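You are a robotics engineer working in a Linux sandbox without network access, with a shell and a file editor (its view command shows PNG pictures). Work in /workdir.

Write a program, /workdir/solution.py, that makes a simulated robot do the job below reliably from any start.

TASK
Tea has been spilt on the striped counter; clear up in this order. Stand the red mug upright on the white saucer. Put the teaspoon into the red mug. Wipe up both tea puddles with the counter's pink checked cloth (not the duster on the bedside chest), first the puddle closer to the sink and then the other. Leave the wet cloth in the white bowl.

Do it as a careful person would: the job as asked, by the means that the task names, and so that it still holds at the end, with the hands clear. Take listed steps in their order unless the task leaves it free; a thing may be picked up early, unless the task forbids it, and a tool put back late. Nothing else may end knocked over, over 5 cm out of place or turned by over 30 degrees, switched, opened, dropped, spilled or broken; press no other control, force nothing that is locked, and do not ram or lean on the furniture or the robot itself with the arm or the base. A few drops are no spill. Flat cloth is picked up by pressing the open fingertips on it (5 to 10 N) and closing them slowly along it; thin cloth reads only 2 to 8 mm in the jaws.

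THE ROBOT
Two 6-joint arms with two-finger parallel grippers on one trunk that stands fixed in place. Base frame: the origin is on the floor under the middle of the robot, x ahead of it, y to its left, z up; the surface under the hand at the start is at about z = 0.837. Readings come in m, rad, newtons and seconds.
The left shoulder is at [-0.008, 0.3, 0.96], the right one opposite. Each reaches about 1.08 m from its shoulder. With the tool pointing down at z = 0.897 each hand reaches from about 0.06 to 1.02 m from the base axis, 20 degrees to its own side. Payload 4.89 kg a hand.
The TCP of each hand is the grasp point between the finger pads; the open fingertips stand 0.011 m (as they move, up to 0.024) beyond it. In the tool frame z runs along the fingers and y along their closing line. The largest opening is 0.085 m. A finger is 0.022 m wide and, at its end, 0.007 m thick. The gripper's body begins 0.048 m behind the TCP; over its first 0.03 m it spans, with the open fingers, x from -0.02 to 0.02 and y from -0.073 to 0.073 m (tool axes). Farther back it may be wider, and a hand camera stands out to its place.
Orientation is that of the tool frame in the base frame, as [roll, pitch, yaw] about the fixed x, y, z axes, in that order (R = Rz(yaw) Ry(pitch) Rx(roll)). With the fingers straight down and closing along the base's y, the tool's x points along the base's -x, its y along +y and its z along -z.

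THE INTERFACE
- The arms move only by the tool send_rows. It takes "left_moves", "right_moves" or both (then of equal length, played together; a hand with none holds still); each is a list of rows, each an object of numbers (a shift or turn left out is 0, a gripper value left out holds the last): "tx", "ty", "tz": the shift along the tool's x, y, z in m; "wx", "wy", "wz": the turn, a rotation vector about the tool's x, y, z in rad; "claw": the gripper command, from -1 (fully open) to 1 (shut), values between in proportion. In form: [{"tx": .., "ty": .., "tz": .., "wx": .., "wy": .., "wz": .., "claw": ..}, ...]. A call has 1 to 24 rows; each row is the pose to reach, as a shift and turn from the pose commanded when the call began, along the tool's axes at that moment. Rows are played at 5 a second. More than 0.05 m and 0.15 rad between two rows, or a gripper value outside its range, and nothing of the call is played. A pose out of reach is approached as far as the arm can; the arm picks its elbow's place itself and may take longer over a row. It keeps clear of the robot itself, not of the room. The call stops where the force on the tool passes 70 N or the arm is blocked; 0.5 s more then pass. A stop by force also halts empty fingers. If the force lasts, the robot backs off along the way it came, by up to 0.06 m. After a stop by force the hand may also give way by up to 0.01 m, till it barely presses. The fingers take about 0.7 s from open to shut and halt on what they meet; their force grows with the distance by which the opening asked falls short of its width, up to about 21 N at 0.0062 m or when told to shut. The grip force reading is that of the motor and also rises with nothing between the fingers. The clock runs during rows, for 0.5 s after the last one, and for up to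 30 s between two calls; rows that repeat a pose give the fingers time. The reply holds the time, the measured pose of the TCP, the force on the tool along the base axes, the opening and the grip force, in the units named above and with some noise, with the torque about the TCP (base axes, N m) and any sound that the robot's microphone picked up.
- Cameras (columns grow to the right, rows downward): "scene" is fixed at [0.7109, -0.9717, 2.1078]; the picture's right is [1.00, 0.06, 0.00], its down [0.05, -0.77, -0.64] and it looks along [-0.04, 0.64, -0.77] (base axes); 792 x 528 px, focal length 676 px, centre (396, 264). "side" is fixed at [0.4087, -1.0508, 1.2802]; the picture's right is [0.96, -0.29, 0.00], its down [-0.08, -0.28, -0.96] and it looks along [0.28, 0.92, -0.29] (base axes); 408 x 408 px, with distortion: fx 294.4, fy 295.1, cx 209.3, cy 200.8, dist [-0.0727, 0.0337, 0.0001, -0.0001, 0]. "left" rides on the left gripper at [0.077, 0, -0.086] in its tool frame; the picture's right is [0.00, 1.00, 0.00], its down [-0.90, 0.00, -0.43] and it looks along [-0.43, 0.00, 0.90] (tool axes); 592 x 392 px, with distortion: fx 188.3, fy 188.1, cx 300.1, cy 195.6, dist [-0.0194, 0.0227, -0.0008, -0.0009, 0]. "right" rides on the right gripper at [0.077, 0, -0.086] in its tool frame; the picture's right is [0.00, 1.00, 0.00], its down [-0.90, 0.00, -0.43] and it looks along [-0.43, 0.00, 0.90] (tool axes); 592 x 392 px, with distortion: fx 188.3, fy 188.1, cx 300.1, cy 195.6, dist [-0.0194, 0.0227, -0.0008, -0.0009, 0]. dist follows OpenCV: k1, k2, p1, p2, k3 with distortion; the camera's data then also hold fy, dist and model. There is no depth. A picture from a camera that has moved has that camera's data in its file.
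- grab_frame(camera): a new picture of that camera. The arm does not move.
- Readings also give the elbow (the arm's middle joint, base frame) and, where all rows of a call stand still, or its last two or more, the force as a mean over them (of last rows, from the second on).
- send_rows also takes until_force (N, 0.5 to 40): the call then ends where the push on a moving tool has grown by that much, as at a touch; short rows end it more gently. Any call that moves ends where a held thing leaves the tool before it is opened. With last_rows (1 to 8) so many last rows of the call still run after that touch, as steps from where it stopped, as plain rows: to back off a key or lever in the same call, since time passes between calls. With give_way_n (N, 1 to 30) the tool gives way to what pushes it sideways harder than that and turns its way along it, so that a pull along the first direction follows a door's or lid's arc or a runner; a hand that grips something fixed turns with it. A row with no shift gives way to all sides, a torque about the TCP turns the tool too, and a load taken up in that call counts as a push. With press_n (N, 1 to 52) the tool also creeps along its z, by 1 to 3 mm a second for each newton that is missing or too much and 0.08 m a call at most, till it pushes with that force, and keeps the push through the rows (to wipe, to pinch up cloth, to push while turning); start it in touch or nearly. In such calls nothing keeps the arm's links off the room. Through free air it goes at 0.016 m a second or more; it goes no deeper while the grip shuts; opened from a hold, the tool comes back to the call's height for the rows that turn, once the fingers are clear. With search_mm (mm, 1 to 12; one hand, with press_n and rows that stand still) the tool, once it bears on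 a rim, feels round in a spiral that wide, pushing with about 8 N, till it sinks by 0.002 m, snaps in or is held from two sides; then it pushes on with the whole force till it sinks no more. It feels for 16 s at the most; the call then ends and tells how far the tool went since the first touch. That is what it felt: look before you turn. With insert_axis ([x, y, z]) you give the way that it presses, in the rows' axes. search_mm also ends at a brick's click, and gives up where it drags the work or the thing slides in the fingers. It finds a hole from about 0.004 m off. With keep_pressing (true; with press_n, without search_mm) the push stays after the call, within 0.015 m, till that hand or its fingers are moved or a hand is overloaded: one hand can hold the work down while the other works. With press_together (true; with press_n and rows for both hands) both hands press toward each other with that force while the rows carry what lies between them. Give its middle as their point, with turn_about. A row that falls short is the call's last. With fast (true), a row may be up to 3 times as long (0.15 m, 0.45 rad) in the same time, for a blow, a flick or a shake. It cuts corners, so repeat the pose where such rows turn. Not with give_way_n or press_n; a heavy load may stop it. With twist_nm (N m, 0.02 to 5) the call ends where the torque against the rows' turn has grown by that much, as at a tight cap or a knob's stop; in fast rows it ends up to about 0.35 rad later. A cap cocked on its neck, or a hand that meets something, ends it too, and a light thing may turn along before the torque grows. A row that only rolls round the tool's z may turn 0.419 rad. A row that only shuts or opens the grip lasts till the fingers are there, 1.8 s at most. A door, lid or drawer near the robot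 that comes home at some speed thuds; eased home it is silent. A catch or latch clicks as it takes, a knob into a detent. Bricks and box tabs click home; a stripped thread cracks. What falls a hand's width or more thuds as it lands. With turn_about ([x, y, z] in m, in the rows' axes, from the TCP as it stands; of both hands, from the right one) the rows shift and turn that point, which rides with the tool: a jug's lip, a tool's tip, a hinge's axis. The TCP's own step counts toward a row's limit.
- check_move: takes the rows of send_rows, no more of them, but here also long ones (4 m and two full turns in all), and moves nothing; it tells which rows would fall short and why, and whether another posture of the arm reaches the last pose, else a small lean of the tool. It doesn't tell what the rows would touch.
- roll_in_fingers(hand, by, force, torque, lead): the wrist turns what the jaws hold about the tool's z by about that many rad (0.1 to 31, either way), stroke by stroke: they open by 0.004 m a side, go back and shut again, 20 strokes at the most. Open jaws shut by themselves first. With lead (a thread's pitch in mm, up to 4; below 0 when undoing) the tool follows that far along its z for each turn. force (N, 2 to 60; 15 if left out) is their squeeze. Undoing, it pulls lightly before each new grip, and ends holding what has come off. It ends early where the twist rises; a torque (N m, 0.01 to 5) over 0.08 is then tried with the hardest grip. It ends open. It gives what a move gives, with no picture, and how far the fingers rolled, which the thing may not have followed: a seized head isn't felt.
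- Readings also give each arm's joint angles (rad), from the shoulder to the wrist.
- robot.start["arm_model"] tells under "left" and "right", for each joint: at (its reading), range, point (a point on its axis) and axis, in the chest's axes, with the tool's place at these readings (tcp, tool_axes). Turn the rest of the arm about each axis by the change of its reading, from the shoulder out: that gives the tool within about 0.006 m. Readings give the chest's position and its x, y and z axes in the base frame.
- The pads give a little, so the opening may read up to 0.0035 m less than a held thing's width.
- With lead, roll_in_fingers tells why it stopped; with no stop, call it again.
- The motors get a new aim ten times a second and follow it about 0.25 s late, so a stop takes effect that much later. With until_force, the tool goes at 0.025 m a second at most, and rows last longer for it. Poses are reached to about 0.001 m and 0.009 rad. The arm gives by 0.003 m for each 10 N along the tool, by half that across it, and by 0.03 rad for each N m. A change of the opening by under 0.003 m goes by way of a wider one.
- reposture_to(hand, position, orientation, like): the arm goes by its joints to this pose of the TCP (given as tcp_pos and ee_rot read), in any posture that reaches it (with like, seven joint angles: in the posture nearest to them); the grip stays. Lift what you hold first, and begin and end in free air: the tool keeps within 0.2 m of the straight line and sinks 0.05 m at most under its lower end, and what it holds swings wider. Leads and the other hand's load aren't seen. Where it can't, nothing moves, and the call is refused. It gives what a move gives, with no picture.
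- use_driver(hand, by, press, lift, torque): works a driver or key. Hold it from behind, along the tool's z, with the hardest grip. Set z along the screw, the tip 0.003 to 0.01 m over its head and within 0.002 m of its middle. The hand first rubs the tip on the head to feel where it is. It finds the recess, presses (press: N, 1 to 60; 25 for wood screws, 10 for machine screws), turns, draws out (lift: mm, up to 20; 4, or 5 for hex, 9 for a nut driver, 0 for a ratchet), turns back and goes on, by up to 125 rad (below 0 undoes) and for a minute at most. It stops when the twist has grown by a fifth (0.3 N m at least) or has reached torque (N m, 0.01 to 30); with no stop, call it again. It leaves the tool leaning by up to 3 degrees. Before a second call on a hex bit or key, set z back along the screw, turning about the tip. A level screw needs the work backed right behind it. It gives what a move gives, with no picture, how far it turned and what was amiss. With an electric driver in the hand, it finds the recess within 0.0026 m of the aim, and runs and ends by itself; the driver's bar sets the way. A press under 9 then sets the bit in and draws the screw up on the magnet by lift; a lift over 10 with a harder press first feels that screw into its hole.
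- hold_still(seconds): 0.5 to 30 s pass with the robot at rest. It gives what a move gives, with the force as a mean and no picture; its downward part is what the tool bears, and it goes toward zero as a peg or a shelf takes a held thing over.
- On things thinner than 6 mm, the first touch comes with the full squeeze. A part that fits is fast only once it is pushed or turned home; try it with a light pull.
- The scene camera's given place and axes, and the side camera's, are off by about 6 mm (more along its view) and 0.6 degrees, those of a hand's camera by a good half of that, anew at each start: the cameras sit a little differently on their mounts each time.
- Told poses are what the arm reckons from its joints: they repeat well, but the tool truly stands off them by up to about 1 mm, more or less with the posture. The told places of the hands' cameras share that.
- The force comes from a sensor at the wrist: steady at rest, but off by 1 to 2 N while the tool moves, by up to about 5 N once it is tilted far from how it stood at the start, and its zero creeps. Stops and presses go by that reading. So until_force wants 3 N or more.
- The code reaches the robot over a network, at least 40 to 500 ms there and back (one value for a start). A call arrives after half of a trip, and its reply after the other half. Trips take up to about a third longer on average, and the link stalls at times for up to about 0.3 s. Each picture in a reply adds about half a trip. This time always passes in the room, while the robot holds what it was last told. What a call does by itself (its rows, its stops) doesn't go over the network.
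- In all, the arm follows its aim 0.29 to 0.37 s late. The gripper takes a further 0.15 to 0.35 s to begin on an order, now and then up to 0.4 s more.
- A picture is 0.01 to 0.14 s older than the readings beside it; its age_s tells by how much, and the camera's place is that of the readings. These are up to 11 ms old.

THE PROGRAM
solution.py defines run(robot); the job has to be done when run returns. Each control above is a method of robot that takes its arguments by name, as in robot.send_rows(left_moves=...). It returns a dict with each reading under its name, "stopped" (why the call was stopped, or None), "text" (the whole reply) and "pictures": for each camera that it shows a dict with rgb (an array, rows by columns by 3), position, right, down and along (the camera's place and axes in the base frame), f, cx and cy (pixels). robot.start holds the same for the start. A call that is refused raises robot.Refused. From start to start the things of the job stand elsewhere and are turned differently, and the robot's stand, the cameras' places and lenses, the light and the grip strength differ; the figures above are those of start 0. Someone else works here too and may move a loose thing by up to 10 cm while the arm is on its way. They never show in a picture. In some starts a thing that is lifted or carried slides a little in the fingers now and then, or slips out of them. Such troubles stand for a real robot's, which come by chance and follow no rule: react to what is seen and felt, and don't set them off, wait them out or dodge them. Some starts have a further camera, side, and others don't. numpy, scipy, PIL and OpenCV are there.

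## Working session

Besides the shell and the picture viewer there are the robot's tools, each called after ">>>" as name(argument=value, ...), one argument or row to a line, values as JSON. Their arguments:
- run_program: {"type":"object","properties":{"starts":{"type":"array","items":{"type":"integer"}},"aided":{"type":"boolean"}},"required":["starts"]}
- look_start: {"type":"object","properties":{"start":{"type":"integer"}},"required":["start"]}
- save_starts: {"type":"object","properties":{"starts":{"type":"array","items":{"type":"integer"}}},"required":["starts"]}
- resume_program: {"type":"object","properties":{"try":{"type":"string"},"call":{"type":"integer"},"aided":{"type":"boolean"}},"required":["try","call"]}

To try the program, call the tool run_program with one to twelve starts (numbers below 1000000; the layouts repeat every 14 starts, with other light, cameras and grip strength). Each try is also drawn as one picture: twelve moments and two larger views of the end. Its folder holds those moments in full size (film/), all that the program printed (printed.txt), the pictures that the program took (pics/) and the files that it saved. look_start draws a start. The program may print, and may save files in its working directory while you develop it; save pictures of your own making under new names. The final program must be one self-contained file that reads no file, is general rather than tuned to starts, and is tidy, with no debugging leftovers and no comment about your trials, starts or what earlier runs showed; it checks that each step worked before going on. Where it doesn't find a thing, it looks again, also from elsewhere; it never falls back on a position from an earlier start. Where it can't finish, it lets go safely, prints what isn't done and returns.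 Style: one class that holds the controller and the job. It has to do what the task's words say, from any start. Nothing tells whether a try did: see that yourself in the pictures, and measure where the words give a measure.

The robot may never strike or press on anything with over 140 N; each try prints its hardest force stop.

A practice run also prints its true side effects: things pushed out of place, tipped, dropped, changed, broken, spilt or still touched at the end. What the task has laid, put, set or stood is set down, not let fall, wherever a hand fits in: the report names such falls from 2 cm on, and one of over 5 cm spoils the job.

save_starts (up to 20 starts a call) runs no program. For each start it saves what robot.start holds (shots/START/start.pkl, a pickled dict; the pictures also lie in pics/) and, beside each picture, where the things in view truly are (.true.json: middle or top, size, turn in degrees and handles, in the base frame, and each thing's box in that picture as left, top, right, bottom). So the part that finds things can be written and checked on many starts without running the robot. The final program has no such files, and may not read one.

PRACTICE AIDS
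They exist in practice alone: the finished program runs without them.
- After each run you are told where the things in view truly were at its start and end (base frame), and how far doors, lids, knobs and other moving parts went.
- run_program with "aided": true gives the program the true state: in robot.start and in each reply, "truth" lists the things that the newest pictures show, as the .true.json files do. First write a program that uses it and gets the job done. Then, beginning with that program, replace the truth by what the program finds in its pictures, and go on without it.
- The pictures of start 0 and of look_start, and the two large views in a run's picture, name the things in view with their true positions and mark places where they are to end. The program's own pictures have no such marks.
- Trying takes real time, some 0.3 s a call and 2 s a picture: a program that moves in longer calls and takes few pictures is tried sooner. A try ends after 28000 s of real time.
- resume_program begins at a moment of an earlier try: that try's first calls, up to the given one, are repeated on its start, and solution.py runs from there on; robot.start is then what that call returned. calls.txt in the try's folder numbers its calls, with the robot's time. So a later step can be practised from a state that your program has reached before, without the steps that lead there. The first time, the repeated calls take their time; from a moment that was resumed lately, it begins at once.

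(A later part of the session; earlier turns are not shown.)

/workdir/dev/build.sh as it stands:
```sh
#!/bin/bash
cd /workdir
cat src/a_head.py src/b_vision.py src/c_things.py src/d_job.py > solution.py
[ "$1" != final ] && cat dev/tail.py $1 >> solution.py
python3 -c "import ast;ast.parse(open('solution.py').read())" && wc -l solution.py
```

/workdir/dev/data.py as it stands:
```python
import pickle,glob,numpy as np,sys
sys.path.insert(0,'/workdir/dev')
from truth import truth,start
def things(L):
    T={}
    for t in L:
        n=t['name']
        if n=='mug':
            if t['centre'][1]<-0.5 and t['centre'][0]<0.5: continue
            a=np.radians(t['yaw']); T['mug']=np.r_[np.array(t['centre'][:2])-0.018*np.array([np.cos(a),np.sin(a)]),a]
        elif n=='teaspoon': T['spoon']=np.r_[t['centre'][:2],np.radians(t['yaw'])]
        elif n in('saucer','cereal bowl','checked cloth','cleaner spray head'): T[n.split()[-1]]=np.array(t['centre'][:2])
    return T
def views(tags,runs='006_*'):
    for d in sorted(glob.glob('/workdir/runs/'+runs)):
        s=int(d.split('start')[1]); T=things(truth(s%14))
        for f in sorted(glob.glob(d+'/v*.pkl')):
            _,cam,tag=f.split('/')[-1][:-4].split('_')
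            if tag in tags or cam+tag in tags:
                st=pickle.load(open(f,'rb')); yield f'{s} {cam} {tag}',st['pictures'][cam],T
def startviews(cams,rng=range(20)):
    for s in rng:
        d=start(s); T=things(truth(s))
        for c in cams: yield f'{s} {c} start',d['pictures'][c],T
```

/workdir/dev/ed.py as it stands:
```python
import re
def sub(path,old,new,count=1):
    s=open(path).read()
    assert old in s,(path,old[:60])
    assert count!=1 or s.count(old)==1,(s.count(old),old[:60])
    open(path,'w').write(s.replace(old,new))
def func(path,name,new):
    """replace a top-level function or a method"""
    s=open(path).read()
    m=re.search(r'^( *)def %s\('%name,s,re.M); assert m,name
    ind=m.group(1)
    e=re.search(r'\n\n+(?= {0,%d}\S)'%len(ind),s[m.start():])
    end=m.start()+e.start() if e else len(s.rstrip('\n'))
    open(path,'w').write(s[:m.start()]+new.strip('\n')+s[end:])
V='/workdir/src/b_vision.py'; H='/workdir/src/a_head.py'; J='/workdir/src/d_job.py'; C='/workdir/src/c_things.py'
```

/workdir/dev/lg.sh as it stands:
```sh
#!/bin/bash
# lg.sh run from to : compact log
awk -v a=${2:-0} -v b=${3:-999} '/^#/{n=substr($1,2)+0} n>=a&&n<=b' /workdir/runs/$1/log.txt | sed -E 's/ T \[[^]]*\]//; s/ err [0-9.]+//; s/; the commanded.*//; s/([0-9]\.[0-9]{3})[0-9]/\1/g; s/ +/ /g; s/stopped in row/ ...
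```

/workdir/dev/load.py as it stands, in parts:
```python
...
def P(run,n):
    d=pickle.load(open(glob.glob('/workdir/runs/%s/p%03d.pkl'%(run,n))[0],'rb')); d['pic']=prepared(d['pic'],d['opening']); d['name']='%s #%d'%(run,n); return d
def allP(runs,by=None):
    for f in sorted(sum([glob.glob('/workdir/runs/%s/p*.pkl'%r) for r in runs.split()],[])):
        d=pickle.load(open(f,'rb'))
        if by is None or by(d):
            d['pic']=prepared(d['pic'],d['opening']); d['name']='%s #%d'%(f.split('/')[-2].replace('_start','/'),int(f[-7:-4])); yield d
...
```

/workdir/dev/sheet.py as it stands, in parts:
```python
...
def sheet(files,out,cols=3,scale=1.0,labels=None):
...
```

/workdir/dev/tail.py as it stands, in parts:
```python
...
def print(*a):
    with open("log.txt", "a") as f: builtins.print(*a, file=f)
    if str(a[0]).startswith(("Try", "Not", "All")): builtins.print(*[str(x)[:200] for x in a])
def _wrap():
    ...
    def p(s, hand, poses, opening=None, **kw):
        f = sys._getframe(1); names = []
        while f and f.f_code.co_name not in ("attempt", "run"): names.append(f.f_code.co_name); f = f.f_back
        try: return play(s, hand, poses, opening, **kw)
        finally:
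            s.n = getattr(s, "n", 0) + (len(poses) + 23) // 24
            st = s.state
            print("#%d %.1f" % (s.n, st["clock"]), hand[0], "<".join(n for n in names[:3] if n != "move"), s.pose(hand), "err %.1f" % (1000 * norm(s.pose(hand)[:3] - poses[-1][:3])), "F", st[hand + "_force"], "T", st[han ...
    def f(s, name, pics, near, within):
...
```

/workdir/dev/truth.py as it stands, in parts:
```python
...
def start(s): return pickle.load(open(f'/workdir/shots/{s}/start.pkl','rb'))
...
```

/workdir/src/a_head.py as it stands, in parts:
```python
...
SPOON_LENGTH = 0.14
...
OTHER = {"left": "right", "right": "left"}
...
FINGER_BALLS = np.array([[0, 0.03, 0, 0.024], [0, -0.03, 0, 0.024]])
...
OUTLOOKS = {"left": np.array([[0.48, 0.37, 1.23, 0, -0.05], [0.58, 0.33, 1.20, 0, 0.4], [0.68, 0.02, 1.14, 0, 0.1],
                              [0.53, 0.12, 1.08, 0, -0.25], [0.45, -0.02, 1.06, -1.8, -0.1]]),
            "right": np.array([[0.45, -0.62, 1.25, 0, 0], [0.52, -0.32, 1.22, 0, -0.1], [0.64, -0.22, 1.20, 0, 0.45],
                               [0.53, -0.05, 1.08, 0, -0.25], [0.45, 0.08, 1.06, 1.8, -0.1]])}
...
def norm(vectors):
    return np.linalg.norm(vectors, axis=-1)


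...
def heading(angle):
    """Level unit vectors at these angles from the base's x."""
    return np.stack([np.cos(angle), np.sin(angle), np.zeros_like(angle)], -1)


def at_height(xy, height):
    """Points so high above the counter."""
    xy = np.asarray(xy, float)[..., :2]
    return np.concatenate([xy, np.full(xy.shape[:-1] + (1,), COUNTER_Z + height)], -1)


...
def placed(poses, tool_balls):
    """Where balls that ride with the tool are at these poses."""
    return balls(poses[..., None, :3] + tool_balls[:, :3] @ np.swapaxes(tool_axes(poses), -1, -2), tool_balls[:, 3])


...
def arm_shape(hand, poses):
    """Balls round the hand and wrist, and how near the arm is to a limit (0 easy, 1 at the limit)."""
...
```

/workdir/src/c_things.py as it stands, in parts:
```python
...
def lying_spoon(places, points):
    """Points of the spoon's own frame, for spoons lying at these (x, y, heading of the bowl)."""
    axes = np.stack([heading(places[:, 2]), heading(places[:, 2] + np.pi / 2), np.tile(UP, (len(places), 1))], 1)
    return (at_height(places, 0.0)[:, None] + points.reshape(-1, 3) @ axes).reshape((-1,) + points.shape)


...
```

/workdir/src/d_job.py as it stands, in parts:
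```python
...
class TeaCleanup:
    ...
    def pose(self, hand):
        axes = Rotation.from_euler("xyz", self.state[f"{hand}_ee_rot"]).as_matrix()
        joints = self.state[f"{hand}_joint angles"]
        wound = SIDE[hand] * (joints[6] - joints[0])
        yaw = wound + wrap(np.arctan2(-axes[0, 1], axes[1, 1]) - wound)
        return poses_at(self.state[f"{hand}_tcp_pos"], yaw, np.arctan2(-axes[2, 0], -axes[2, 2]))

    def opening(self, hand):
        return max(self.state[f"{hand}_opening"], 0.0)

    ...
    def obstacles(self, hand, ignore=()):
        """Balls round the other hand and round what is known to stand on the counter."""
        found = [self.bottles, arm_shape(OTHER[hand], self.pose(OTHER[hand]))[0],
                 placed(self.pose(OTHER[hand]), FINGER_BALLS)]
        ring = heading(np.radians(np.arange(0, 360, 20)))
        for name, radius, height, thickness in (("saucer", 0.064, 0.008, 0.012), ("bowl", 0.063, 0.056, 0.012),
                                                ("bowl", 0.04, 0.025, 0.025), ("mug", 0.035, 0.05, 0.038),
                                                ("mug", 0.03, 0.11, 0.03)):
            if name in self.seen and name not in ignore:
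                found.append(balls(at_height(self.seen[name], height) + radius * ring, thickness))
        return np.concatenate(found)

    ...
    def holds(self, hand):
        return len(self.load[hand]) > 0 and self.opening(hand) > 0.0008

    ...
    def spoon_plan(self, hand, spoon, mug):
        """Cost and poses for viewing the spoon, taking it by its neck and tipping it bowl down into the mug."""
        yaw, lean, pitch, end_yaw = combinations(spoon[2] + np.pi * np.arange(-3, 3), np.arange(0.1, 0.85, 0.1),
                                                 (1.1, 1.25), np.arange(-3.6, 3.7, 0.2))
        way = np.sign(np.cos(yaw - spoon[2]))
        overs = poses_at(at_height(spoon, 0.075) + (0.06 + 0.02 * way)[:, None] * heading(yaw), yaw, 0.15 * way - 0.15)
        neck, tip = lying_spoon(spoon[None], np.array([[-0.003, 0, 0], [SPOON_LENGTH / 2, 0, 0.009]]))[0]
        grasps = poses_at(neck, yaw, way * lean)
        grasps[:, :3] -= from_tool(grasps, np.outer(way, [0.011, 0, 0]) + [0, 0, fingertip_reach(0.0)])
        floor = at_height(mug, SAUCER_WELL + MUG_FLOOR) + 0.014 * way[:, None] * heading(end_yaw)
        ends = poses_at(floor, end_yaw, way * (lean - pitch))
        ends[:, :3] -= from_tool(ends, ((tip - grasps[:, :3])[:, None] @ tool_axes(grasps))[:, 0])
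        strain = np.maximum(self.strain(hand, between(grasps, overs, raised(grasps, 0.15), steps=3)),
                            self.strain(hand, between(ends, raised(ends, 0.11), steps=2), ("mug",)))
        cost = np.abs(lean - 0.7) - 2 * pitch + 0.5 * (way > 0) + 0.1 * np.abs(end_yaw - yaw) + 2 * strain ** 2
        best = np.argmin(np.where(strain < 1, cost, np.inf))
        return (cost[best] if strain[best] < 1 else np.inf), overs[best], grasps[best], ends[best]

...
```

>>> run_program(
  starts=[1,2,4,13,20,21,22,23,25,26],
  aided=true,
)

```text
start 1: the program ran to its end; ended at 145 s after 75 calls; force stops 0; side effects: none; picture: runs/013_start1/film.png
truly, at the start (base frame, m): mug middle [0.888, -0.375, 0.884], turned -30.0 degrees; saucer middle [0.386, -0.202, 0.847], turned -175.0 degrees; teaspoon middle [0.436, 0.106, 0.844], turned -162.0 degrees; checked cloth middle [0.662, 0.363, 0.847], its own corners [[0.591, 0.313, 0.848], [0.587, 0.395, 0.842], [0.587, 0.397, 0.855], [0.584, 0.33, 0.852]], 19% lying open; cereal bowl middle [0.409, 0.402, 0.871], turned 105.0 degrees; cleaner spray trigger middle [0.47, -0.56, 1.014], turned to -0.0 degrees (shut 0.0, open 22.0); cleaner spray head middle [0.492, -0.568, 0.953], turned -20.0 degrees; sink plug middle [0.505, -0.465, 0.851], turned -90.0 degrees; sponge middle [0.39, -0.465, 0.853]; cleaner spray bottle middle [0.51, -0.575, 0.921], turned -20.0 degrees; nozzle cap middle [0.515, -0.675, 1.031], turned -110.0 degrees; mug middle [0.388, -0.567, 0.884], turned 70.0 degrees
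truly, at the end (base frame, m): mug middle [0.402, -0.214, 0.891], turned -34.0 degrees; saucer middle [0.386, -0.202, 0.847], turned -175.0 degrees; teaspoon middle [0.404, -0.214, 0.913], turned 142.0 degrees; checked cloth middle [0.662, 0.363, 0.847], its own corners [[0.591, 0.313, 0.848], [0.587, 0.395, 0.842], [0.587, 0.397, 0.855], [0.584, 0.33, 0.852]], 19% lying open; cereal bowl middle [0.409, 0.402, 0.871], turned 105.0 degrees; cleaner spray head middle [0.492, -0.568, 0.953], turned -20.0 degrees; nozzle cap middle [0.515, -0.675, 1.031], turned -110.0 degrees; cleaner spray trigger middle [0.47, -0.56, 1.014], turned to -0.0 degrees (shut 0.0, open 22.0); washing-up liquid middle [0.515, -0.675, 0.935], turned -110.0 degrees; cleaner spray bottle middle [0.51, -0.575, 0.921], turned -20.0 degrees; mug middle [0.388, -0.567, 0.884], turned 70.0 degrees; tumbler middle [0.39, -0.682, 0.883], turned -90.0 degrees; sponge middle [0.39, -0.465, 0.853]; sink plug middle [0.505, -0.465, 0.851], turned -90.0 degrees
truly, parts that move: cleaner spray trigger turns from 0 (shut) to 22 (open) degrees: -0 at the start, -0 to -0 on the way, -0 at the end; tap nozzle turns from 0 (shut) to 28 (open) degrees: -0 at the start, -0 to -0 on the way, -0 at the end; top counter drawer slides from 0 (shut) to 380 (open) mm: 0 at the start, 0 to 0 on the way, 0 at the end; right sink cupboard door turns from 0 (shut) to 100 (open) degrees: 0 at the start, 0 to 0 on the way, 0 at the end; middle counter drawer slides from 0 (shut) to 380 (open) mm: 0 at the start, 0 to 0 on the way, 0 at the end
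Trying to put the spoon into the mug: stopped in row 2 (right hand): the held thing left the tool; the commanded pose is now the measured one
All done.

start 2: the program ran to its end; ended at 123 s after 64 calls; force stops 0; side effects: none; picture: runs/013_start2/film.png
truly, at the start (base frame, m): mug middle [0.818, -0.064, 0.884], turned -91.0 degrees; saucer middle [0.442, -0.17, 0.847], turned -176.0 degrees; teaspoon middle [0.515, 0.246, 0.844], turned 65.0 degrees; checked cloth middle [0.662, 0.413, 0.847], its own corners [[0.591, 0.363, 0.848], [0.587, 0.445, 0.842], [0.587, 0.447, 0.855], [0.584, 0.38, 0.852]], 19% lying open; cereal bowl middle [0.481, 0.43, 0.871], turned -165.0 degrees; cleaner spray trigger middle [0.47, -0.518, 1.014], turned to -0.0 degrees (shut 0.0, open 22.0); cleaner spray head middle [0.492, -0.526, 0.953], turned -20.0 degrees
truly, at the end (base frame, m): mug middle [0.447, -0.181, 0.891], turned -85.0 degrees; saucer middle [0.442, -0.17, 0.847], turned -176.0 degrees; teaspoon middle [0.438, -0.181, 0.913], turned 65.0 degrees; checked cloth middle [0.662, 0.413, 0.847], its own corners [[0.591, 0.363, 0.848], [0.587, 0.445, 0.842], [0.587, 0.447, 0.855], [0.584, 0.38, 0.852]], 19% lying open; cereal bowl middle [0.481, 0.43, 0.871], turned -165.0 degrees; nozzle cap middle [0.515, -0.632, 1.031], turned -110.0 degrees; cleaner spray head middle [0.492, -0.526, 0.953], turned -20.0 degrees; cleaner spray trigger middle [0.47, -0.518, 1.014], turned to -0.0 degrees (shut 0.0, open 22.0); washing-up liquid middle [0.515, -0.632, 0.935], turned -110.0 degrees; cleaner spray bottle middle [0.51, -0.532, 0.921], turned -20.0 degrees; tumbler middle [0.39, -0.639, 0.883], turned -90.0 degrees; mug middle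 [0.388, -0.524, 0.884], turned 70.0 degrees; sponge middle [0.39, -0.422, 0.853]
truly, parts that move: cleaner spray trigger turns from 0 (shut) to 22 (open) degrees: -0 at the start, -0 to -0 on the way, -0 at the end; tap nozzle turns from 0 (shut) to 28 (open) degrees: -0 at the start, -0 to -0 on the way, -0 at the end; top counter drawer slides from 0 (shut) to 380 (open) mm: 0 at the start, 0 to 0 on the way, 0 at the end; right sink cupboard door turns from 0 (shut) to 100 (open) degrees: 0 at the start, 0 to 0 on the way, 0 at the end
All done.

start 4: the program ran to its end; ended at 114 s after 60 calls; force stops 0; side effects: none; picture: runs/013_start4/film.png
truly, at the start (base frame, m): mug middle [0.982, -0.269, 0.884], turned 77.0 degrees; saucer middle [0.452, -0.204, 0.847], turned -10.0 degrees; teaspoon middle [0.339, 0.049, 0.844], turned 149.0 degrees; checked cloth middle [0.612, 0.313, 0.847], its own corners [[0.541, 0.263, 0.848], [0.537, 0.345, 0.842], [0.537, 0.347, 0.855], [0.534, 0.28, 0.852]], 19% lying open; cereal bowl middle [0.346, 0.319, 0.871], turned -154.0 degrees; cleaner spray head middle [0.442, -0.593, 0.953], turned -20.0 degrees; cleaner spray trigger middle [0.42, -0.585, 1.014], turned to -0.0 degrees (shut 0.0, open 22.0); sink plug middle [0.455, -0.489, 0.851], turned -90.0 degrees; cleaner spray bottle middle [0.46, -0.599, 0.921], turned -20.0 degrees; sponge middle [0.34, -0.489, 0.853]; nozzle cap middle [0.465, -0.699, 1.031], turned -110.0 degrees
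truly, at the end (base frame, m): mug middle [0.468, -0.191, 0.892], turned 66.0 degrees; saucer middle [0.452, -0.204, 0.847], turned -10.0 degrees; teaspoon middle [0.475, -0.216, 0.915], turned 146.0 degrees; checked cloth middle [0.612, 0.313, 0.847], its own corners [[0.541, 0.263, 0.848], [0.537, 0.345, 0.842], [0.537, 0.347, 0.855], [0.534, 0.28, 0.852]], 19% lying open; cereal bowl middle [0.346, 0.319, 0.871], turned -154.0 degrees; cleaner spray head middle [0.442, -0.593, 0.953], turned -20.0 degrees; nozzle cap middle [0.465, -0.699, 1.031], turned -110.0 degrees; cleaner spray trigger middle [0.42, -0.585, 1.014], turned to -0.0 degrees (shut 0.0, open 22.0); washing-up liquid middle [0.465, -0.699, 0.935], turned -110.0 degrees; cleaner spray bottle middle [0.46, -0.599, 0.921], turned -20.0 degrees; mug middle [0.338, -0.592, 0.884], turned 70.0 degrees; tumbler middle [0.34, -0.706, 0.883], turned -90.0 degrees; sink plug middle [0.455, -0.489, 0.851], turned -90.0 degrees; sponge middle [0.34, -0.489, 0.853]
truly, parts that move: cleaner spray trigger turns from 0 (shut) to 22 (open) degrees: -0 at the start, -0 to -0 on the way, -0 at the end; tap nozzle turns from 0 (shut) to 28 (open) degrees: -0 at the start, -0 to -0 on the way, -0 at the end; tap hose turns from 0 (shut) to 22 (open) degrees: -0 at the start, -0 to -0 on the way, -0 at the end; top counter drawer slides from 0 (shut) to 380 (open) mm: 0 at the start, 0 to 0 on the way, 0 at the end
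All done.

start 13: the program ran to its end; ended at 124 s after 69 calls; force stops 0; side effects: none; picture: runs/013_start13/film.png
truly, at the start (base frame, m): mug middle [0.689, -0.283, 0.884], turned -105.0 degrees; saucer middle [0.489, -0.235, 0.847], turned 155.0 degrees; teaspoon middle [0.464, -0.022, 0.844], turned 0.0 degrees; checked cloth middle [0.662, 0.413, 0.847], its own corners [[0.591, 0.363, 0.848], [0.587, 0.445, 0.842], [0.587, 0.447, 0.855], [0.584, 0.38, 0.852]], 19% lying open; cereal bowl middle [0.447, 0.384, 0.871], turned 65.0 degrees; cleaner spray trigger middle [0.494, -0.57, 1.014], turned to -0.0 degrees (shut 0.0, open 22.0); cleaner spray head middle [0.516, -0.578, 0.953], turned -20.0 degrees; sink plug middle [0.529, -0.475, 0.851], turned -90.0 degrees; sponge middle [0.414, -0.475, 0.853]
truly, at the end (base frame, m): mug middle [0.485, -0.247, 0.891], turned -103.0 degrees; saucer middle [0.489, -0.235, 0.847], turned 155.0 degrees; teaspoon middle [0.475, -0.215, 0.913], turned -47.0 degrees; checked cloth middle [0.662, 0.413, 0.847], its own corners [[0.591, 0.363, 0.848], [0.587, 0.445, 0.842], [0.587, 0.447, 0.855], [0.584, 0.38, 0.852]], 19% lying open; cereal bowl middle [0.447, 0.384, 0.871], turned 65.0 degrees; cleaner spray head middle [0.516, -0.578, 0.953], turned -20.0 degrees; nozzle cap middle [0.539, -0.685, 1.031], turned -110.0 degrees; cleaner spray trigger middle [0.494, -0.57, 1.014], turned to -0.0 degrees (shut 0.0, open 22.0); washing-up liquid middle [0.539, -0.685, 0.935], turned -110.0 degrees; cleaner spray bottle middle [0.534, -0.585, 0.921], turned -20.0 degrees; mug middle [0.412, -0.578, 0.884], turned 70.0 degrees; tumbler middle [0.414, -0.692, 0.883], turned -90.0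 degrees; sponge middle [0.414, -0.475, 0.853]; sink plug middle [0.529, -0.475, 0.851], turned -90.0 degrees
truly, parts that move: cleaner spray trigger turns from 0 (shut) to 22 (open) degrees: -0 at the start, -0 to -0 on the way, -0 at the end; tap nozzle turns from 0 (shut) to 28 (open) degrees: -0 at the start, -0 to -0 on the way, -0 at the end; top counter drawer slides from 0 (shut) to 380 (open) mm: 0 at the start, 0 to 0 on the way, 0 at the end; middle counter drawer slides from 0 (shut) to 380 (open) mm: 0 at the start, 0 to 0 on the way, 0 at the end
All done.

start 20: the program ran to its end; ended at 120 s after 60 calls; force stops 0; side effects: none; picture: runs/013_start20/film.png
truly, at the start (base frame, m): mug middle [0.838, -0.072, 0.884], turned 52.0 degrees; saucer middle [0.472, -0.368, 0.847], turned -164.0 degrees; teaspoon middle [0.533, -0.094, 0.844], turned 74.0 degrees; checked cloth middle [0.662, 0.313, 0.847], its own corners [[0.591, 0.263, 0.848], [0.587, 0.345, 0.842], [0.587, 0.347, 0.855], [0.584, 0.28, 0.852]], 19% lying open; cereal bowl middle [0.423, 0.374, 0.871], turned -43.0 degrees; cleaner spray trigger middle [0.47, -0.624, 1.014], turned to -0.0 degrees (shut 0.0, open 22.0); cleaner spray head middle [0.492, -0.632, 0.953], turned -20.0 degrees; sink plug middle [0.505, -0.528, 0.851], turned -90.0 degrees; sponge middle [0.39, -0.528, 0.853]
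truly, at the end (base frame, m): mug middle [0.485, -0.358, 0.891], turned 52.0 degrees; saucer middle [0.472, -0.368, 0.847], turned -164.0 degrees; teaspoon middle [0.465, -0.392, 0.914], turned 65.0 degrees; checked cloth middle [0.662, 0.313, 0.847], its own corners [[0.591, 0.263, 0.848], [0.587, 0.345, 0.842], [0.587, 0.347, 0.855], [0.584, 0.28, 0.852]], 19% lying open; cereal bowl middle [0.423, 0.374, 0.871], turned -43.0 degrees; cleaner spray head middle [0.492, -0.632, 0.953], turned -20.0 degrees; cleaner spray trigger middle [0.47, -0.624, 1.014], turned to -0.0 degrees (shut 0.0, open 22.0); nozzle cap middle [0.515, -0.738, 1.031], turned -110.0 degrees; cleaner spray bottle middle [0.51, -0.638, 0.921], turned -20.0 degrees; washing-up liquid middle [0.515, -0.738, 0.935], turned -110.0 degrees; mug middle [0.388, -0.631, 0.884], turned 70.0 degrees; tumbler middle [0.39, -0.745, 0.883], turned -90.0 degrees; sponge middle [0.39, -0.528, 0.853]; sink plug middle [0.505, -0.528, 0.851], turned -90.0 degrees
truly, parts that move: cleaner spray trigger turns from 0 (shut) to 22 (open) degrees: -0 at the start, -0 to -0 on the way, -0 at the end; tap nozzle turns from 0 (shut) to 28 (open) degrees: -0 at the start, -0 to -0 on the way, -0 at the end; top counter drawer slides from 0 (shut) to 380 (open) mm: 0 at the start, 0 to 0 on the way, 0 at the end; middle counter drawer slides from 0 (shut) to 380 (open) mm: 0 at the start, 0 to 0 on the way, 0 at the end
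All done.

start 21: the program ran to its end; ended at 113 s after 60 calls; force stops 0; side effects: none; picture: runs/013_start21/film.png
truly, at the start (base frame, m): mug middle [0.939, -0.411, 0.884], turned -155.0 degrees; saucer middle [0.577, -0.296, 0.847], turned -142.0 degrees; teaspoon middle [0.441, 0.057, 0.844], turned -156.0 degrees; checked cloth middle [0.662, 0.363, 0.847], its own corners [[0.591, 0.313, 0.848], [0.587, 0.395, 0.842], [0.587, 0.397, 0.855], [0.584, 0.33, 0.852]], 19% lying open; cereal bowl middle [0.38, 0.259, 0.871], turned 98.0 degrees; cleaner spray head middle [0.492, -0.58, 0.953], turned -20.0 degrees; cleaner spray trigger middle [0.47, -0.572, 1.014], turned to -0.0 degrees (shut 0.0, open 22.0); nozzle cap middle [0.515, -0.686, 1.031], turned -110.0 degrees; washing-up liquid middle [0.515, -0.686, 0.935], turned -110.0 degrees; mug middle [0.388, -0.579, 0.884], turned 70.0 degrees; cleaner spray bottle middle [0.51, -0.586, 0.921], turned -20.0 degrees; tumbler middle [0.39, -0.693, 0.883], turned -90.0 degrees; sponge middle [0.39, -0.476, 0.853]; sink plug middle [0.505, -0.476, 0.851], turned -90.0 degrees
truly, at the end (base frame, m): mug middle [0.562, -0.302, 0.891], turned -150.0 degrees; saucer middle [0.577, -0.296, 0.847], turned -142.0 degrees; teaspoon middle [0.596, -0.286, 0.913], turned -159.0 degrees; checked cloth middle [0.662, 0.363, 0.847], its own corners [[0.591, 0.313, 0.848], [0.587, 0.395, 0.842], [0.587, 0.397, 0.855], [0.584, 0.33, 0.852]], 19% lying open; cereal bowl middle [0.38, 0.259, 0.871], turned 98.0 degrees; cleaner spray head middle [0.492, -0.58, 0.953], turned -20.0 degrees; nozzle cap middle [0.515, -0.686, 1.031], turned -110.0 degrees; cleaner spray trigger middle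 [0.47, -0.572, 1.014], turned to -0.0 degrees (shut 0.0, open 22.0); washing-up liquid middle [0.515, -0.686, 0.935], turned -110.0 degrees; cleaner spray bottle middle [0.51, -0.586, 0.921], turned -20.0 degrees; mug middle [0.388, -0.579, 0.884], turned 70.0 degrees; tumbler middle [0.39, -0.693, 0.883], turned -90.0 degrees; sponge middle [0.39, -0.476, 0.853]; sink plug middle [0.505, -0.476, 0.851], turned -90.0 degrees
truly, parts that move: cleaner spray trigger turns from 0 (shut) to 22 (open) degrees: -0 at the start, -0 to -0 on the way, -0 at the end; tap nozzle turns from 0 (shut) to 28 (open) degrees: -0 at the start, -0 to -0 on the way, -0 at the end; top counter drawer slides from 0 (shut) to 380 (open) mm: 0 at the start, 0 to 0 on the way, 0 at the end; middle counter drawer slides from 0 (shut) to 380 (open) mm: 0 at the start, 0 to 0 on the way, 0 at the end
All done.

start 22: the program ran to its end; ended at 113 s after 60 calls; force stops 0; side effects: none; picture: runs/013_start22/film.png
truly, at the start (base frame, m): mug middle [0.963, -0.126, 0.884], turned -30.0 degrees; saucer middle [0.459, -0.297, 0.847], turned -151.0 degrees; teaspoon middle [0.389, 0.054, 0.844], turned -123.0 degrees; checked cloth middle [0.662, 0.413, 0.847], its own corners [[0.591, 0.363, 0.848], [0.587, 0.445, 0.842], [0.587, 0.447, 0.855], [0.584, 0.38, 0.852]], 19% lying open; cereal bowl middle [0.476, 0.44, 0.871], turned 62.0 degrees; cleaner spray trigger middle [0.493, -0.571, 1.014], turned to -0.0 degrees (shut 0.0, open 22.0); cleaner spray head middle [0.515, -0.579, 0.953], turned -20.0 degrees; sink plug middle [0.528, -0.475, 0.851], turned -90.0 degrees; sponge middle [0.413, -0.475, 0.853]; cleaner spray bottle middle [0.533, -0.585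, 0.921], turned -20.0 degrees
truly, at the end (base frame, m): mug middle [0.478, -0.294, 0.891], turned 14.0 degrees; saucer middle [0.459, -0.297, 0.847], turned -151.0 degrees; teaspoon middle [0.453, -0.279, 0.913], turned -66.0 degrees; checked cloth middle [0.662, 0.413, 0.847], its own corners [[0.591, 0.363, 0.848], [0.587, 0.445, 0.842], [0.587, 0.447, 0.855], [0.584, 0.38, 0.852]], 19% lying open; cereal bowl middle [0.476, 0.44, 0.871], turned 62.0 degrees; cleaner spray head middle [0.515, -0.579, 0.953], turned -20.0 degrees; nozzle cap middle [0.538, -0.685, 1.031], turned -110.0 degrees; cleaner spray trigger middle [0.493, -0.571, 1.014], turned to -0.0 degrees (shut 0.0, open 22.0); washing-up liquid middle [0.538, -0.685, 0.935], turned -110.0 degrees; cleaner spray bottle middle [0.533, -0.585, 0.921], turned -20.0 degrees; mug middle [0.41, -0.578, 0.884], turned 70.0 degrees; tumbler middle [0.413, -0.692, 0.883], turned -90.0 degrees; sponge middle [0.413, -0.475, 0.853]; sink plug middle [0.528, -0.475, 0.851], turned -90.0 degrees
truly, parts that move: cleaner spray trigger turns from 0 (shut) to 22 (open) degrees: -0 at the start, -0 to -0 on the way, -0 at the end; tap nozzle turns from 0 (shut) to 28 (open) degrees: -0 at the start, -0 to -0 on the way, -0 at the end; top counter drawer slides from 0 (shut) to 380 (open) mm: 0 at the start, 0 to 0 on the way, 0 at the end; middle counter drawer slides from 0 (shut) to 380 (open) mm: 0 at the start, 0 to 0 on the way, 0 at the end
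All done.

start 23: the program ran to its end; ended at 118 s after 66 calls; force stops 0; side effects: none; picture: runs/013_start23/film.png
truly, at the start (base frame, m): mug middle [0.824, -0.37, 0.884], turned -139.0 degrees; saucer middle [0.421, -0.166, 0.847], turned -138.0 degrees; teaspoon middle [0.437, 0.004, 0.844], turned 32.0 degrees; checked cloth middle [0.662, 0.313, 0.847], its own corners [[0.591, 0.263, 0.848], [0.587, 0.345, 0.842], [0.587, 0.347, 0.855], [0.584, 0.28, 0.852]], 19% lying open; cereal bowl middle [0.429, 0.409, 0.871], turned 2.0 degrees; cleaner spray head middle [0.492, -0.634, 0.953], turned -20.0 degrees; cleaner spray trigger middle [0.47, -0.626, 1.014], turned to -0.0 degrees (shut 0.0, open 22.0); sink plug middle [0.505, -0.53, 0.851], turned -90.0 degrees; cleaner spray bottle middle [0.51, -0.64, 0.921], turned -20.0 degrees; sponge middle [0.39, -0.53, 0.853]; nozzle cap middle [0.515, -0.74, 1.031], turned -110.0 degrees
truly, at the end (base frame, m): mug middle [0.407, -0.174, 0.891], turned -131.0 degrees; saucer middle [0.421, -0.166, 0.847], turned -137.0 degrees; teaspoon middle [0.399, -0.172, 0.915], turned 31.0 degrees; checked cloth middle [0.662, 0.313, 0.847], its own corners [[0.591, 0.263, 0.848], [0.587, 0.345, 0.842], [0.587, 0.347, 0.855], [0.584, 0.28, 0.852]], 19% lying open; cereal bowl middle [0.429, 0.409, 0.871], turned 2.0 degrees; cleaner spray head middle [0.492, -0.634, 0.953], turned -20.0 degrees; cleaner spray trigger middle [0.47, -0.626, 1.014], turned to -0.0 degrees (shut 0.0, open 22.0); nozzle cap middle [0.515, -0.74, 1.031], turned -110.0 degrees; cleaner spray bottle middle [0.51, -0.64, 0.921], turned -20.0 degrees; washing-up liquid middle [0.515, -0.74, 0.935], turned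 -110.0 degrees; mug middle [0.388, -0.633, 0.884], turned 70.0 degrees; tumbler middle [0.39, -0.747, 0.883], turned -90.0 degrees; sponge middle [0.39, -0.53, 0.853]; sink plug middle [0.505, -0.53, 0.851], turned -90.0 degrees
truly, parts that move: cleaner spray trigger turns from 0 (shut) to 22 (open) degrees: -0 at the start, -0 to -0 on the way, -0 at the end; tap nozzle turns from 0 (shut) to 28 (open) degrees: -0 at the start, -0 to -0 on the way, -0 at the end; top counter drawer slides from 0 (shut) to 380 (open) mm: 0 at the start, 0 to 0 on the way, 0 at the end
All done.

start 25: the program ran to its end; ended at 112 s after 60 calls; force stops 0; side effects: none; picture: runs/013_start25/film.png
truly, at the start (base frame, m): mug middle [0.835, -0.396, 0.884], turned -18.0 degrees; saucer middle [0.386, -0.303, 0.847], turned 4.0 degrees; teaspoon middle [0.487, 0.124, 0.844], turned 127.0 degrees; checked cloth middle [0.662, 0.363, 0.847], its own corners [[0.591, 0.313, 0.848], [0.587, 0.395, 0.842], [0.587, 0.397, 0.855], [0.584, 0.33, 0.852]], 19% lying open; cereal bowl middle [0.456, 0.361, 0.871], turned -134.0 degrees; cleaner spray trigger middle [0.503, -0.62, 1.014], turned to -0.0 degrees (shut 0.0, open 22.0); cleaner spray head middle [0.525, -0.628, 0.953], turned -20.0 degrees
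truly, at the end (base frame, m): mug middle [0.403, -0.306, 0.891], turned -18.0 degrees; saucer middle [0.386, -0.303, 0.847], turned 4.0 degrees; teaspoon middle [0.394, -0.318, 0.913], turned 110.0 degrees; checked cloth middle [0.662, 0.363, 0.847], its own corners [[0.591, 0.313, 0.848], [0.587, 0.395, 0.842], [0.587, 0.397, 0.855], [0.584, 0.33, 0.852]], 19% lying open; cereal bowl middle [0.456, 0.361, 0.871], turned -134.0 degrees; cleaner spray head middle [0.525, -0.628, 0.953], turned -20.0 degrees; cleaner spray trigger middle [0.503, -0.62, 1.014], turned to -0.0 degrees (shut 0.0, open 22.0); nozzle cap middle [0.548, -0.735, 1.031], turned -110.0 degrees; cleaner spray bottle middle [0.543, -0.635, 0.921], turned -20.0 degrees; washing-up liquid middle [0.548, -0.735, 0.935], turned -110.0 degrees; mug middle [0.421, -0.628, 0.884], turned 70.0 degrees; tumbler middle [0.423, -0.742, 0.883], turned -90.0 degrees; sponge middle [0.423, -0.525, 0.853]; sink plug middle [0.538, -0.525, 0.851], turned -90.0 degrees
truly, parts that move: cleaner spray trigger turns from 0 (shut) to 22 (open) degrees: -0 at the start, -0 to -0 on the way, -0 at the end; tap nozzle turns from 0 (shut) to 28 (open) degrees: -0 at the start, -0 to -0 on the way, -0 at the end; top counter drawer slides from 0 (shut) to 380 (open) mm: 0 at the start, 0 to 0 on the way, 0 at the end; middle counter drawer slides from 0 (shut) to 380 (open) mm: 0 at the start, 0 to 0 on the way, 0 at the end
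All done.

start 26: the program ran to its end; ended at 134 s after 64 calls; force stops 0; side effects: none; picture: runs/013_start26/film.png
truly, at the start (base frame, m): mug middle [0.759, -0.341, 0.884], turned -58.0 degrees; saucer middle [0.457, -0.233, 0.847], turned 167.0 degrees; teaspoon middle [0.523, 0.09, 0.844], turned 67.0 degrees; checked cloth middle [0.712, 0.413, 0.847], its own corners [[0.641, 0.363, 0.848], [0.637, 0.445, 0.842], [0.637, 0.447, 0.855], [0.634, 0.38, 0.852]], 19% lying open; cereal bowl middle [0.52, 0.403, 0.871], turned -46.0 degrees; cleaner spray trigger middle [0.52, -0.53, 1.014], turned to -0.0 degrees (shut 0.0, open 22.0); cleaner spray head middle [0.542, -0.538, 0.953], turned -20.0 degrees; sponge middle [0.44, -0.434, 0.853]; sink plug middle [0.555, -0.434, 0.851], turned -90.0 degrees; cleaner spray bottle middle [0.56, -0.544, 0.921], turned -20.0 degrees
truly, at the end (base frame, m): mug middle [0.469, -0.239, 0.891], turned -52.0 degrees; saucer middle [0.457, -0.233, 0.847], turned 167.0 degrees; teaspoon middle [0.453, -0.244, 0.913], turned 78.0 degrees; checked cloth middle [0.712, 0.413, 0.847], its own corners [[0.641, 0.363, 0.848], [0.637, 0.445, 0.842], [0.637, 0.447, 0.855], [0.634, 0.38, 0.852]], 19% lying open; cereal bowl middle [0.52, 0.403, 0.871], turned -46.0 degrees; nozzle cap middle [0.565, -0.644, 1.031], turned -110.0 degrees; cleaner spray head middle [0.542, -0.538, 0.953], turned -20.0 degrees; cleaner spray trigger middle [0.52, -0.53, 1.014], turned to -0.0 degrees (shut 0.0, open 22.0); washing-up liquid middle [0.565, -0.644, 0.935], turned -110.0 degrees; cleaner spray bottle middle [0.56, -0.544, 0.921], turned -20.0 degrees; mug middle [0.438, -0.537, 0.884], turned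 70.0 degrees; tumbler middle [0.44, -0.651, 0.883], turned -90.0 degrees; sponge middle [0.44, -0.434, 0.853]
truly, parts that move: cleaner spray trigger turns from 0 (shut) to 22 (open) degrees: -0 at the start, -0 to -0 on the way, -0 at the end; top counter drawer slides from 0 (shut) to 380 (open) mm: 0 at the start, 0 to 0 on the way, 0 at the end; middle counter drawer slides from 0 (shut) to 380 (open) mm: 0 at the start, 0 to 0 on the way, 0 at the end
All done.
```

```bash
cd /workdir; for f in runs/013*/log.txt; do echo $(echo $f | cut -d/ -f2) $(grep -E "touch<spoon_into|release<spoon_into" $f | head -2 | sed -E 's/^.*\[ *[-0-9.]+ +[-0-9.]+ +([-0-9.]+) +[-0-9.]+ +([-0-9.]+) *\] err.* (F \[[^]]*\]).*(\}|  )(.*)/z\1 l\2 \3 \5/; s/stopped in row.*touch/TOUCH/') $(grep SHARE $f | cut -c1-11) $(grep -c "None *$" $f); done; dev/lg.sh 013_start2 32 42 | cut -c1-120; grep -E "find spoon|TRUE teasp" runs/013_start13/log.txt runs/013_start23/log.txt runs/013_start1/log.txt -h | cut -c1-80
```

```text
013_start1 z0.9354 l0.548 F [-2.2, -0.8, 1.4] z0.9348 l0.555 F [-2.3, -0.6, 1.7] SHARE 0.0 SHARE 0.184 1
013_start13 z0.9348 l0.552 F [-2.7, -1.1, 1.0] z0.9348 l0.552 F [-2.2, -1.0, 1.0] SHARE 0.083 3
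013_start2 z0.9301 l0.745 F [-2.2, 0.2, 2.2] TOUCH; the commanded pose now lies on the row's line, as far along as z0.9305 l0.745 F [-1.8, -0.7, 3.5] SHARE 0.140 1
013_start20 z0.9383 l1.049 F [-1.2, -2.8, 2.8] TOUCH; the commanded pose now lies on the row's line, as far along as z0.9388 l1.047 F [-0.8, -3.9, 5.3] SHARE 0.080 1
013_start21 z0.9349 l0.548 F [0.0, 2.5, -0.8] z0.935 l0.546 F [-0.2, 2.1, -0.2] SHARE 0.183 1
013_start22 z0.9351 l0.55 F [0.1, 1.0, 0.3] z0.9352 l0.55 F [-0.7, 0.5, -0.1] SHARE 0.063 1
013_start23 z0.9412 l-1.145 F [1.2, -1.8, 1.4] TOUCH; the commanded pose now lies on the row's line, as far along as z0.9417 l-1.15 F [0.8, -1.9, 2.2] SHARE 0.167 4
013_start25 z0.9351 l0.551 F [0.2, 0.3, 1.5] z0.935 l0.551 F [0.1, 0.2, 2.1] SHARE 0.148 1
013_start26 z0.9362 l0.95 F [0.4, -0.7, 0.3] TOUCH; the commanded pose now lies on the row's line, as far along as z0.9376 l0.944 F [0.6, -1.9, 2.9] SHARE 0.146 2
013_start4 z0.9351 l0.55 F [-0.7, -0.2, -0.6] z0.9351 l0.55 F [-0.5, -0.3, -0.5] SHARE 0.256 1
#32 look right
 find mug [ 0.891 -0.044 -1.535 0. ] ERR [2.3 1.8] 1 deg
#33 61.8 r take_mug<mug_onto_saucer [ 0.874 -0.010 0.966 0.402 0.295 ] F [0.8, 0.3, -0.5] o 0.040 0.0 
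#34 64.2 r touch<take_mug [ 0.873 -0.010 0.925 0.402 0.305 ] F [0.5, 0.2, -0.8] o 0.040 0.1 {'until_force': 4} 
#35 65.9 r take<take_mug [ 0.873 -0.010 0.925 0.403 0.303 ] F [0.7, 0.3, -0.7] o 0.007 42.2 
#36 67.4 r take_mug<mug_onto_saucer [ 0.874 -0.010 0.966 0.402 0.302 ] F [0.9, -0.3, -4.4] o 0.007 41.9 
#37 71.8 r travel<carry_over [ 0.426 -0.133 0.967 0.394 0.302 ] F [0.7, 0.3, -3.9] o 0.007 41.6 
#38 look right
 TRUE mug [0.445, -0.183, 0.926] -85.0 0
 find saucer [ 0.444 -0.168] ERR [2.3 1.1]
#39 73.0 r carry_over<mug_onto_saucer [ 0.426 -0.134 0.966 0.404 0.302 ] F [0.6, -0.3, -4.5] o 0.007 42.2 
#40 75.5 r touch<mug_onto_saucer [ 0.426 -0.135 0.932 0.403 0.302 ] F [0.5, -0.5, -3.5] o 0.007 42.1 {'until_force': 3} 
#41 77.8 r release<mug_onto_saucer [ 0.427 -0.135 0.932 0.404 0.302 ] F [0.5, -0.5, -0.9] o 0.04 0.0 
#42 79.3 r release<mug_onto_saucer [ 0.426 -0.135 1.002 0.404 0.302 ] F [1.2, 0.4, -1.7] o 0.04 0.0 
      TRUE teaspoon [0.464, -0.022, 0.844] 0.0 0
   find spoon [ 0.4645 -0.021   6.2608] ERR [0.5 1. ] -1 deg
   find spoon [ 0.465  -0.02    6.2308] ERR [1. 2.] -3 deg
      TRUE teaspoon [0.474, -0.214, 1.03] -46.0 72
      TRUE teaspoon [0.475, -0.215, 0.913] -47.0 66
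      TRUE teaspoon [0.437, 0.004, 0.844] 32.0 0
   find spoon [0.4365 0.003  0.5536] ERR [-0.5 -1. ] -0 deg
   find spoon [0.435  0.002  0.5536] ERR [-2. -2.] -0 deg
      TRUE teaspoon [0.398, -0.174, 1.03] 34.0 74
      TRUE teaspoon [0.399, -0.172, 0.915] 31.0 69
      TRUE teaspoon [0.436, 0.106, 0.844] -162.0 0
   find spoon [0.4355 0.1055 3.4334] ERR [-0.5 -0.5] -1 deg
   find spoon [0.437  0.1055 3.4358] ERR [ 1.  -0.5] -1 deg
      TRUE teaspoon [0.431, 0.004, 0.844] 148.0 13
   find spoon [0.4284 0.0046 2.5509] ERR [-2.6  0.6] -2 deg
   find spoon [0.4304 0.0041 2.5756] ERR [-0.6  0.1] -0 deg
      TRUE teaspoon [0.405, -0.214, 1.031] 139.0 73
      TRUE teaspoon [0.404, -0.214, 0.913] 142.0 66
```

```bash
cd /workdir; for f in runs/013*/log.txt; do echo $(echo $f | cut -d/ -f2) $(awk '/^#/{if($2!="look")a=$4; n=$1} /find.*None/{print n,a,$2";"}' $f); done; cd dev; cat > t_x.py <<'EOF'
from load import *
import re
ds=[P('013_start4',int(re.search(r'#(\d+) \S+ . touch<spoon_into',open('../runs/013_start4/log.txt').read())[1])-1)]
ds+=list(allP('013_start13 013_start23',lambda d:'carry_over' in d['by'] or d['by'][0]=='mug_is_on' or d['by'][1]=='mug_is_on'))[:8]
sheet([d['pic']['rgb'] for d in ds],'/tmp/a.png',3,0.7,[d['name']+d['by'][0] for d in ds])
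EOF
python3 t_x.py
```

```text
013_start1
013_start13 #28 travel<take_mug mug; #30 find_under<take_mug mug;
013_start2
013_start20
013_start21
013_start22
013_start23 #28 travel<take_mug mug; #30 find_under<take_mug mug; #58 spoon_into_mug mug;
013_start25
013_start26 #28 travel<take_mug mug;
013_start4
```

View /tmp/a.png

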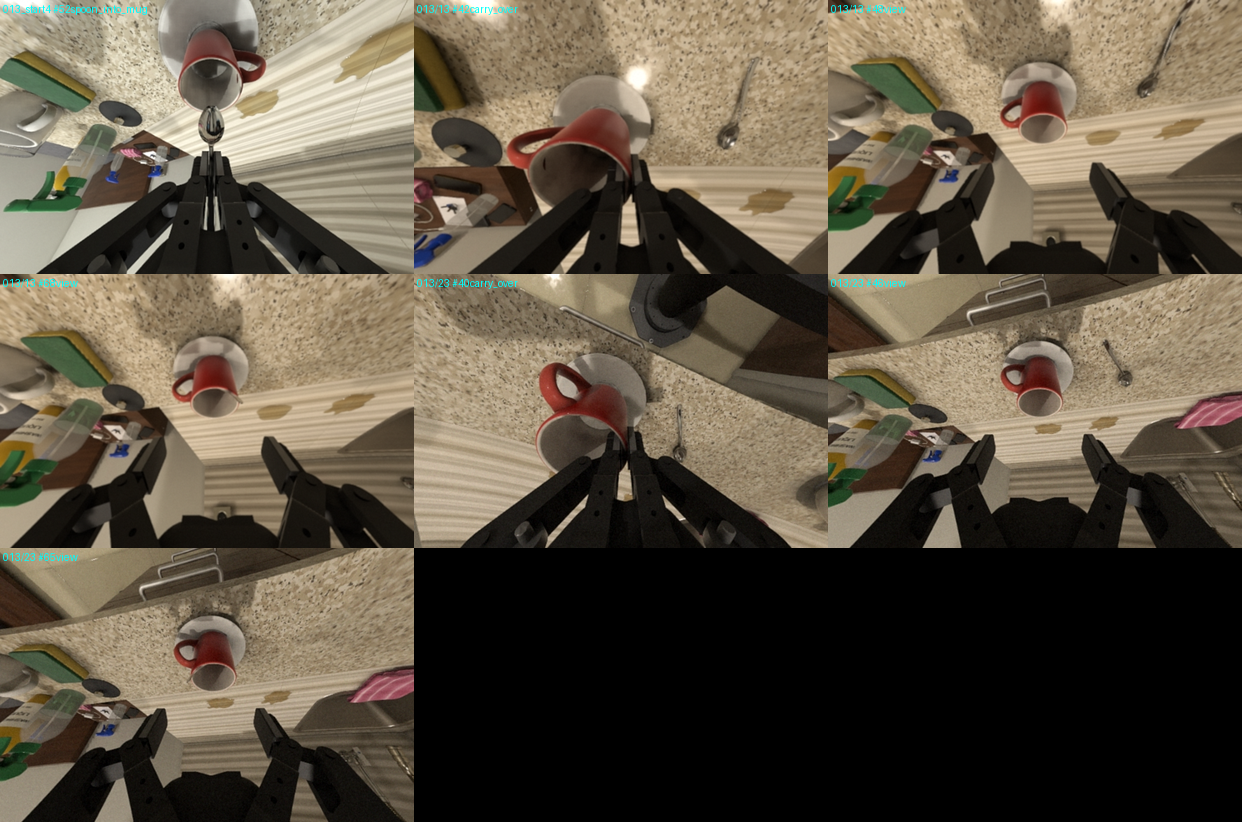

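```bash
cd /workdir; grep -h "TRUE mug" runs/013_start{13,23,26}/log.txt | awk '$5+0<0.886' | tr -s ' ' | tr '\n' ';'; cd dev; python3 - <<'EOF'
from ed import *
sub(J,'''        """Balls round the other hand and round what is known to stand on the counter."""
        found = [self.bottles, arm_shape(OTHER[hand], self.pose(OTHER[hand]))[0],
                 placed(self.pose(OTHER[hand]), FINGER_BALLS)]
''','''        """Balls round the other hand, at rest, and round what is known to stand on the counter."""
        resting = OUTLOOKS[OTHER[hand]][0]
        found = [self.bottles, arm_shape(OTHER[hand], resting)[0], placed(resting, FINGER_BALLS)]
''')
sub(J,'''        neck, tip = lying_spoon(spoon[None], np.array([[-0.003, 0, 0], [SPOON_LENGTH / 2, 0, 0.009]]))[0]
''','''        # A hand that ends nearly level cannot dip into the mug, so it holds the spoon farther back.
        neck = at_height(spoon, 0.0) - np.outer(0.003 + 0.05 * np.maximum(pitch - lean - 0.6, 0), heading(spoon[2]))
        tip = at_height(spoon, 0.009) + SPOON_LENGTH / 2 * heading(spoon[2])
''')
EOF
cat > inject.py <<'EOF'
def _inject():
    import sys
    K = TeaCleanup; run0, play0 = K.run, K.play
    MUGX = [958, 888, 818, 1028, 982, 865, 838, 939, 963, 824, 987, 835, 759, 689]
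    PLAN = {0: ("mug", "carry_over", 0.5), 5: ("mug", "carry_over", 0.84), 6: ("spoon", "spoon_into_mug", 0.33), 7: ("spoon", "spoon_into_mug", 0.75),
            8: ("mug", "saucer", (-0.08, 0.03)), 10: ("mug", "carry_over", 0.92),
            1: ("cloth", "wipe", 0.5), 2: ("cloth", "look_beside", 0.9), 3: ("cloth", "carry_over", 0.5), 4: ("cloth", "carry_over", 0.8),
            11: ("cloth", "bowl", (-0.07, 0.04)), 12: ("cloth", "cloth", (-0.05, -0.05))}
    def run(s):
        x = [t["centre"][0] for t in s.robot.start["truth"] if t["name"] == "mug" and t["centre"][0] > 0.6][0]
        s.plan = PLAN[int(np.argmin(np.abs(np.array(MUGX) - 1000 * x)))]; print("Trying", s.plan)
        if s.plan[0] == "cloth": s.mug_onto_saucer = s.spoon_into_mug = lambda: None; s.mug_is_on = lambda h: True
        else: s.wipe = lambda k: None; s.cloth_into_bowl = lambda: None
        if s.plan[0] == "mug": s.spoon_into_mug = lambda: None
        if s.plan[1] in ("carry_over", "bowl", "cloth"): s.wipe = lambda k: None
        if s.plan[1] in ("saucer", "bowl"):
            c = s.carry_over
            def co(h, d, *a):
                if s.plan: s.seen[d] = s.seen[d] + s.plan[2]; s.plan = None
                c(h, d, *a)
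            s.carry_over = co
        if s.plan[1] == "cloth":
            l = s.locate
            def lo(h, n):
                l(h, n)
                if s.plan: s.seen[n] = s.seen[n] + s.plan[2]; s.plan = None
                return s.seen[n]
            s.locate = lo
        run0(s)
    def play(s, hand, poses, opening=None, **kw):
        names = [sys._getframe(k).f_code.co_name for k in (2, 3)]
        if s.plan and s.holds(hand) and s.taken[hand][0] == s.plan[0] and (names[0] == s.plan[1] if s.plan[0] == "spoon" else names == ["travel", s.plan[1]]):
            way = np.cumsum(norm(np.diff(poses[:, :3], axis=0, prepend=s.pose(hand)[None, :3]))); n = int(np.argmin(np.abs(way / way[-1] - s.plan[2]))) + 1; s.plan = None
            play0(s, hand, poses[:n]); play0(s, hand, poses[n - 1:n], s.opening(hand) + 0.03); play0(s, hand, poses[n - 1:n], 0.0)
            raise RuntimeError("injected slip")
        return play0(s, hand, poses, opening, **kw)
    K.run, K.play = run, play
_inject()
EOF
sed -i 's/if n != "move")/if n not in ("move","play"))/; s/names\[:3\]/names[:4]/' tail.py; cd ..; dev/build.sh dev/inject.py
```

```text
 TRUE mug [0.689, -0.283, 0.884] -105.0 0; TRUE mug [0.625, -0.224, 0.884] -106.0 0; TRUE mug [0.824, -0.37, 0.884] -139.0 0; TRUE mug [0.89, -0.408, 0.884] -133.0 0; TRUE mug [0.759, -0.341, 0.884] -58.0 0; TRUE mug [0.806, -0.293, 0.884] -60.0 0;1173 solution.py
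```

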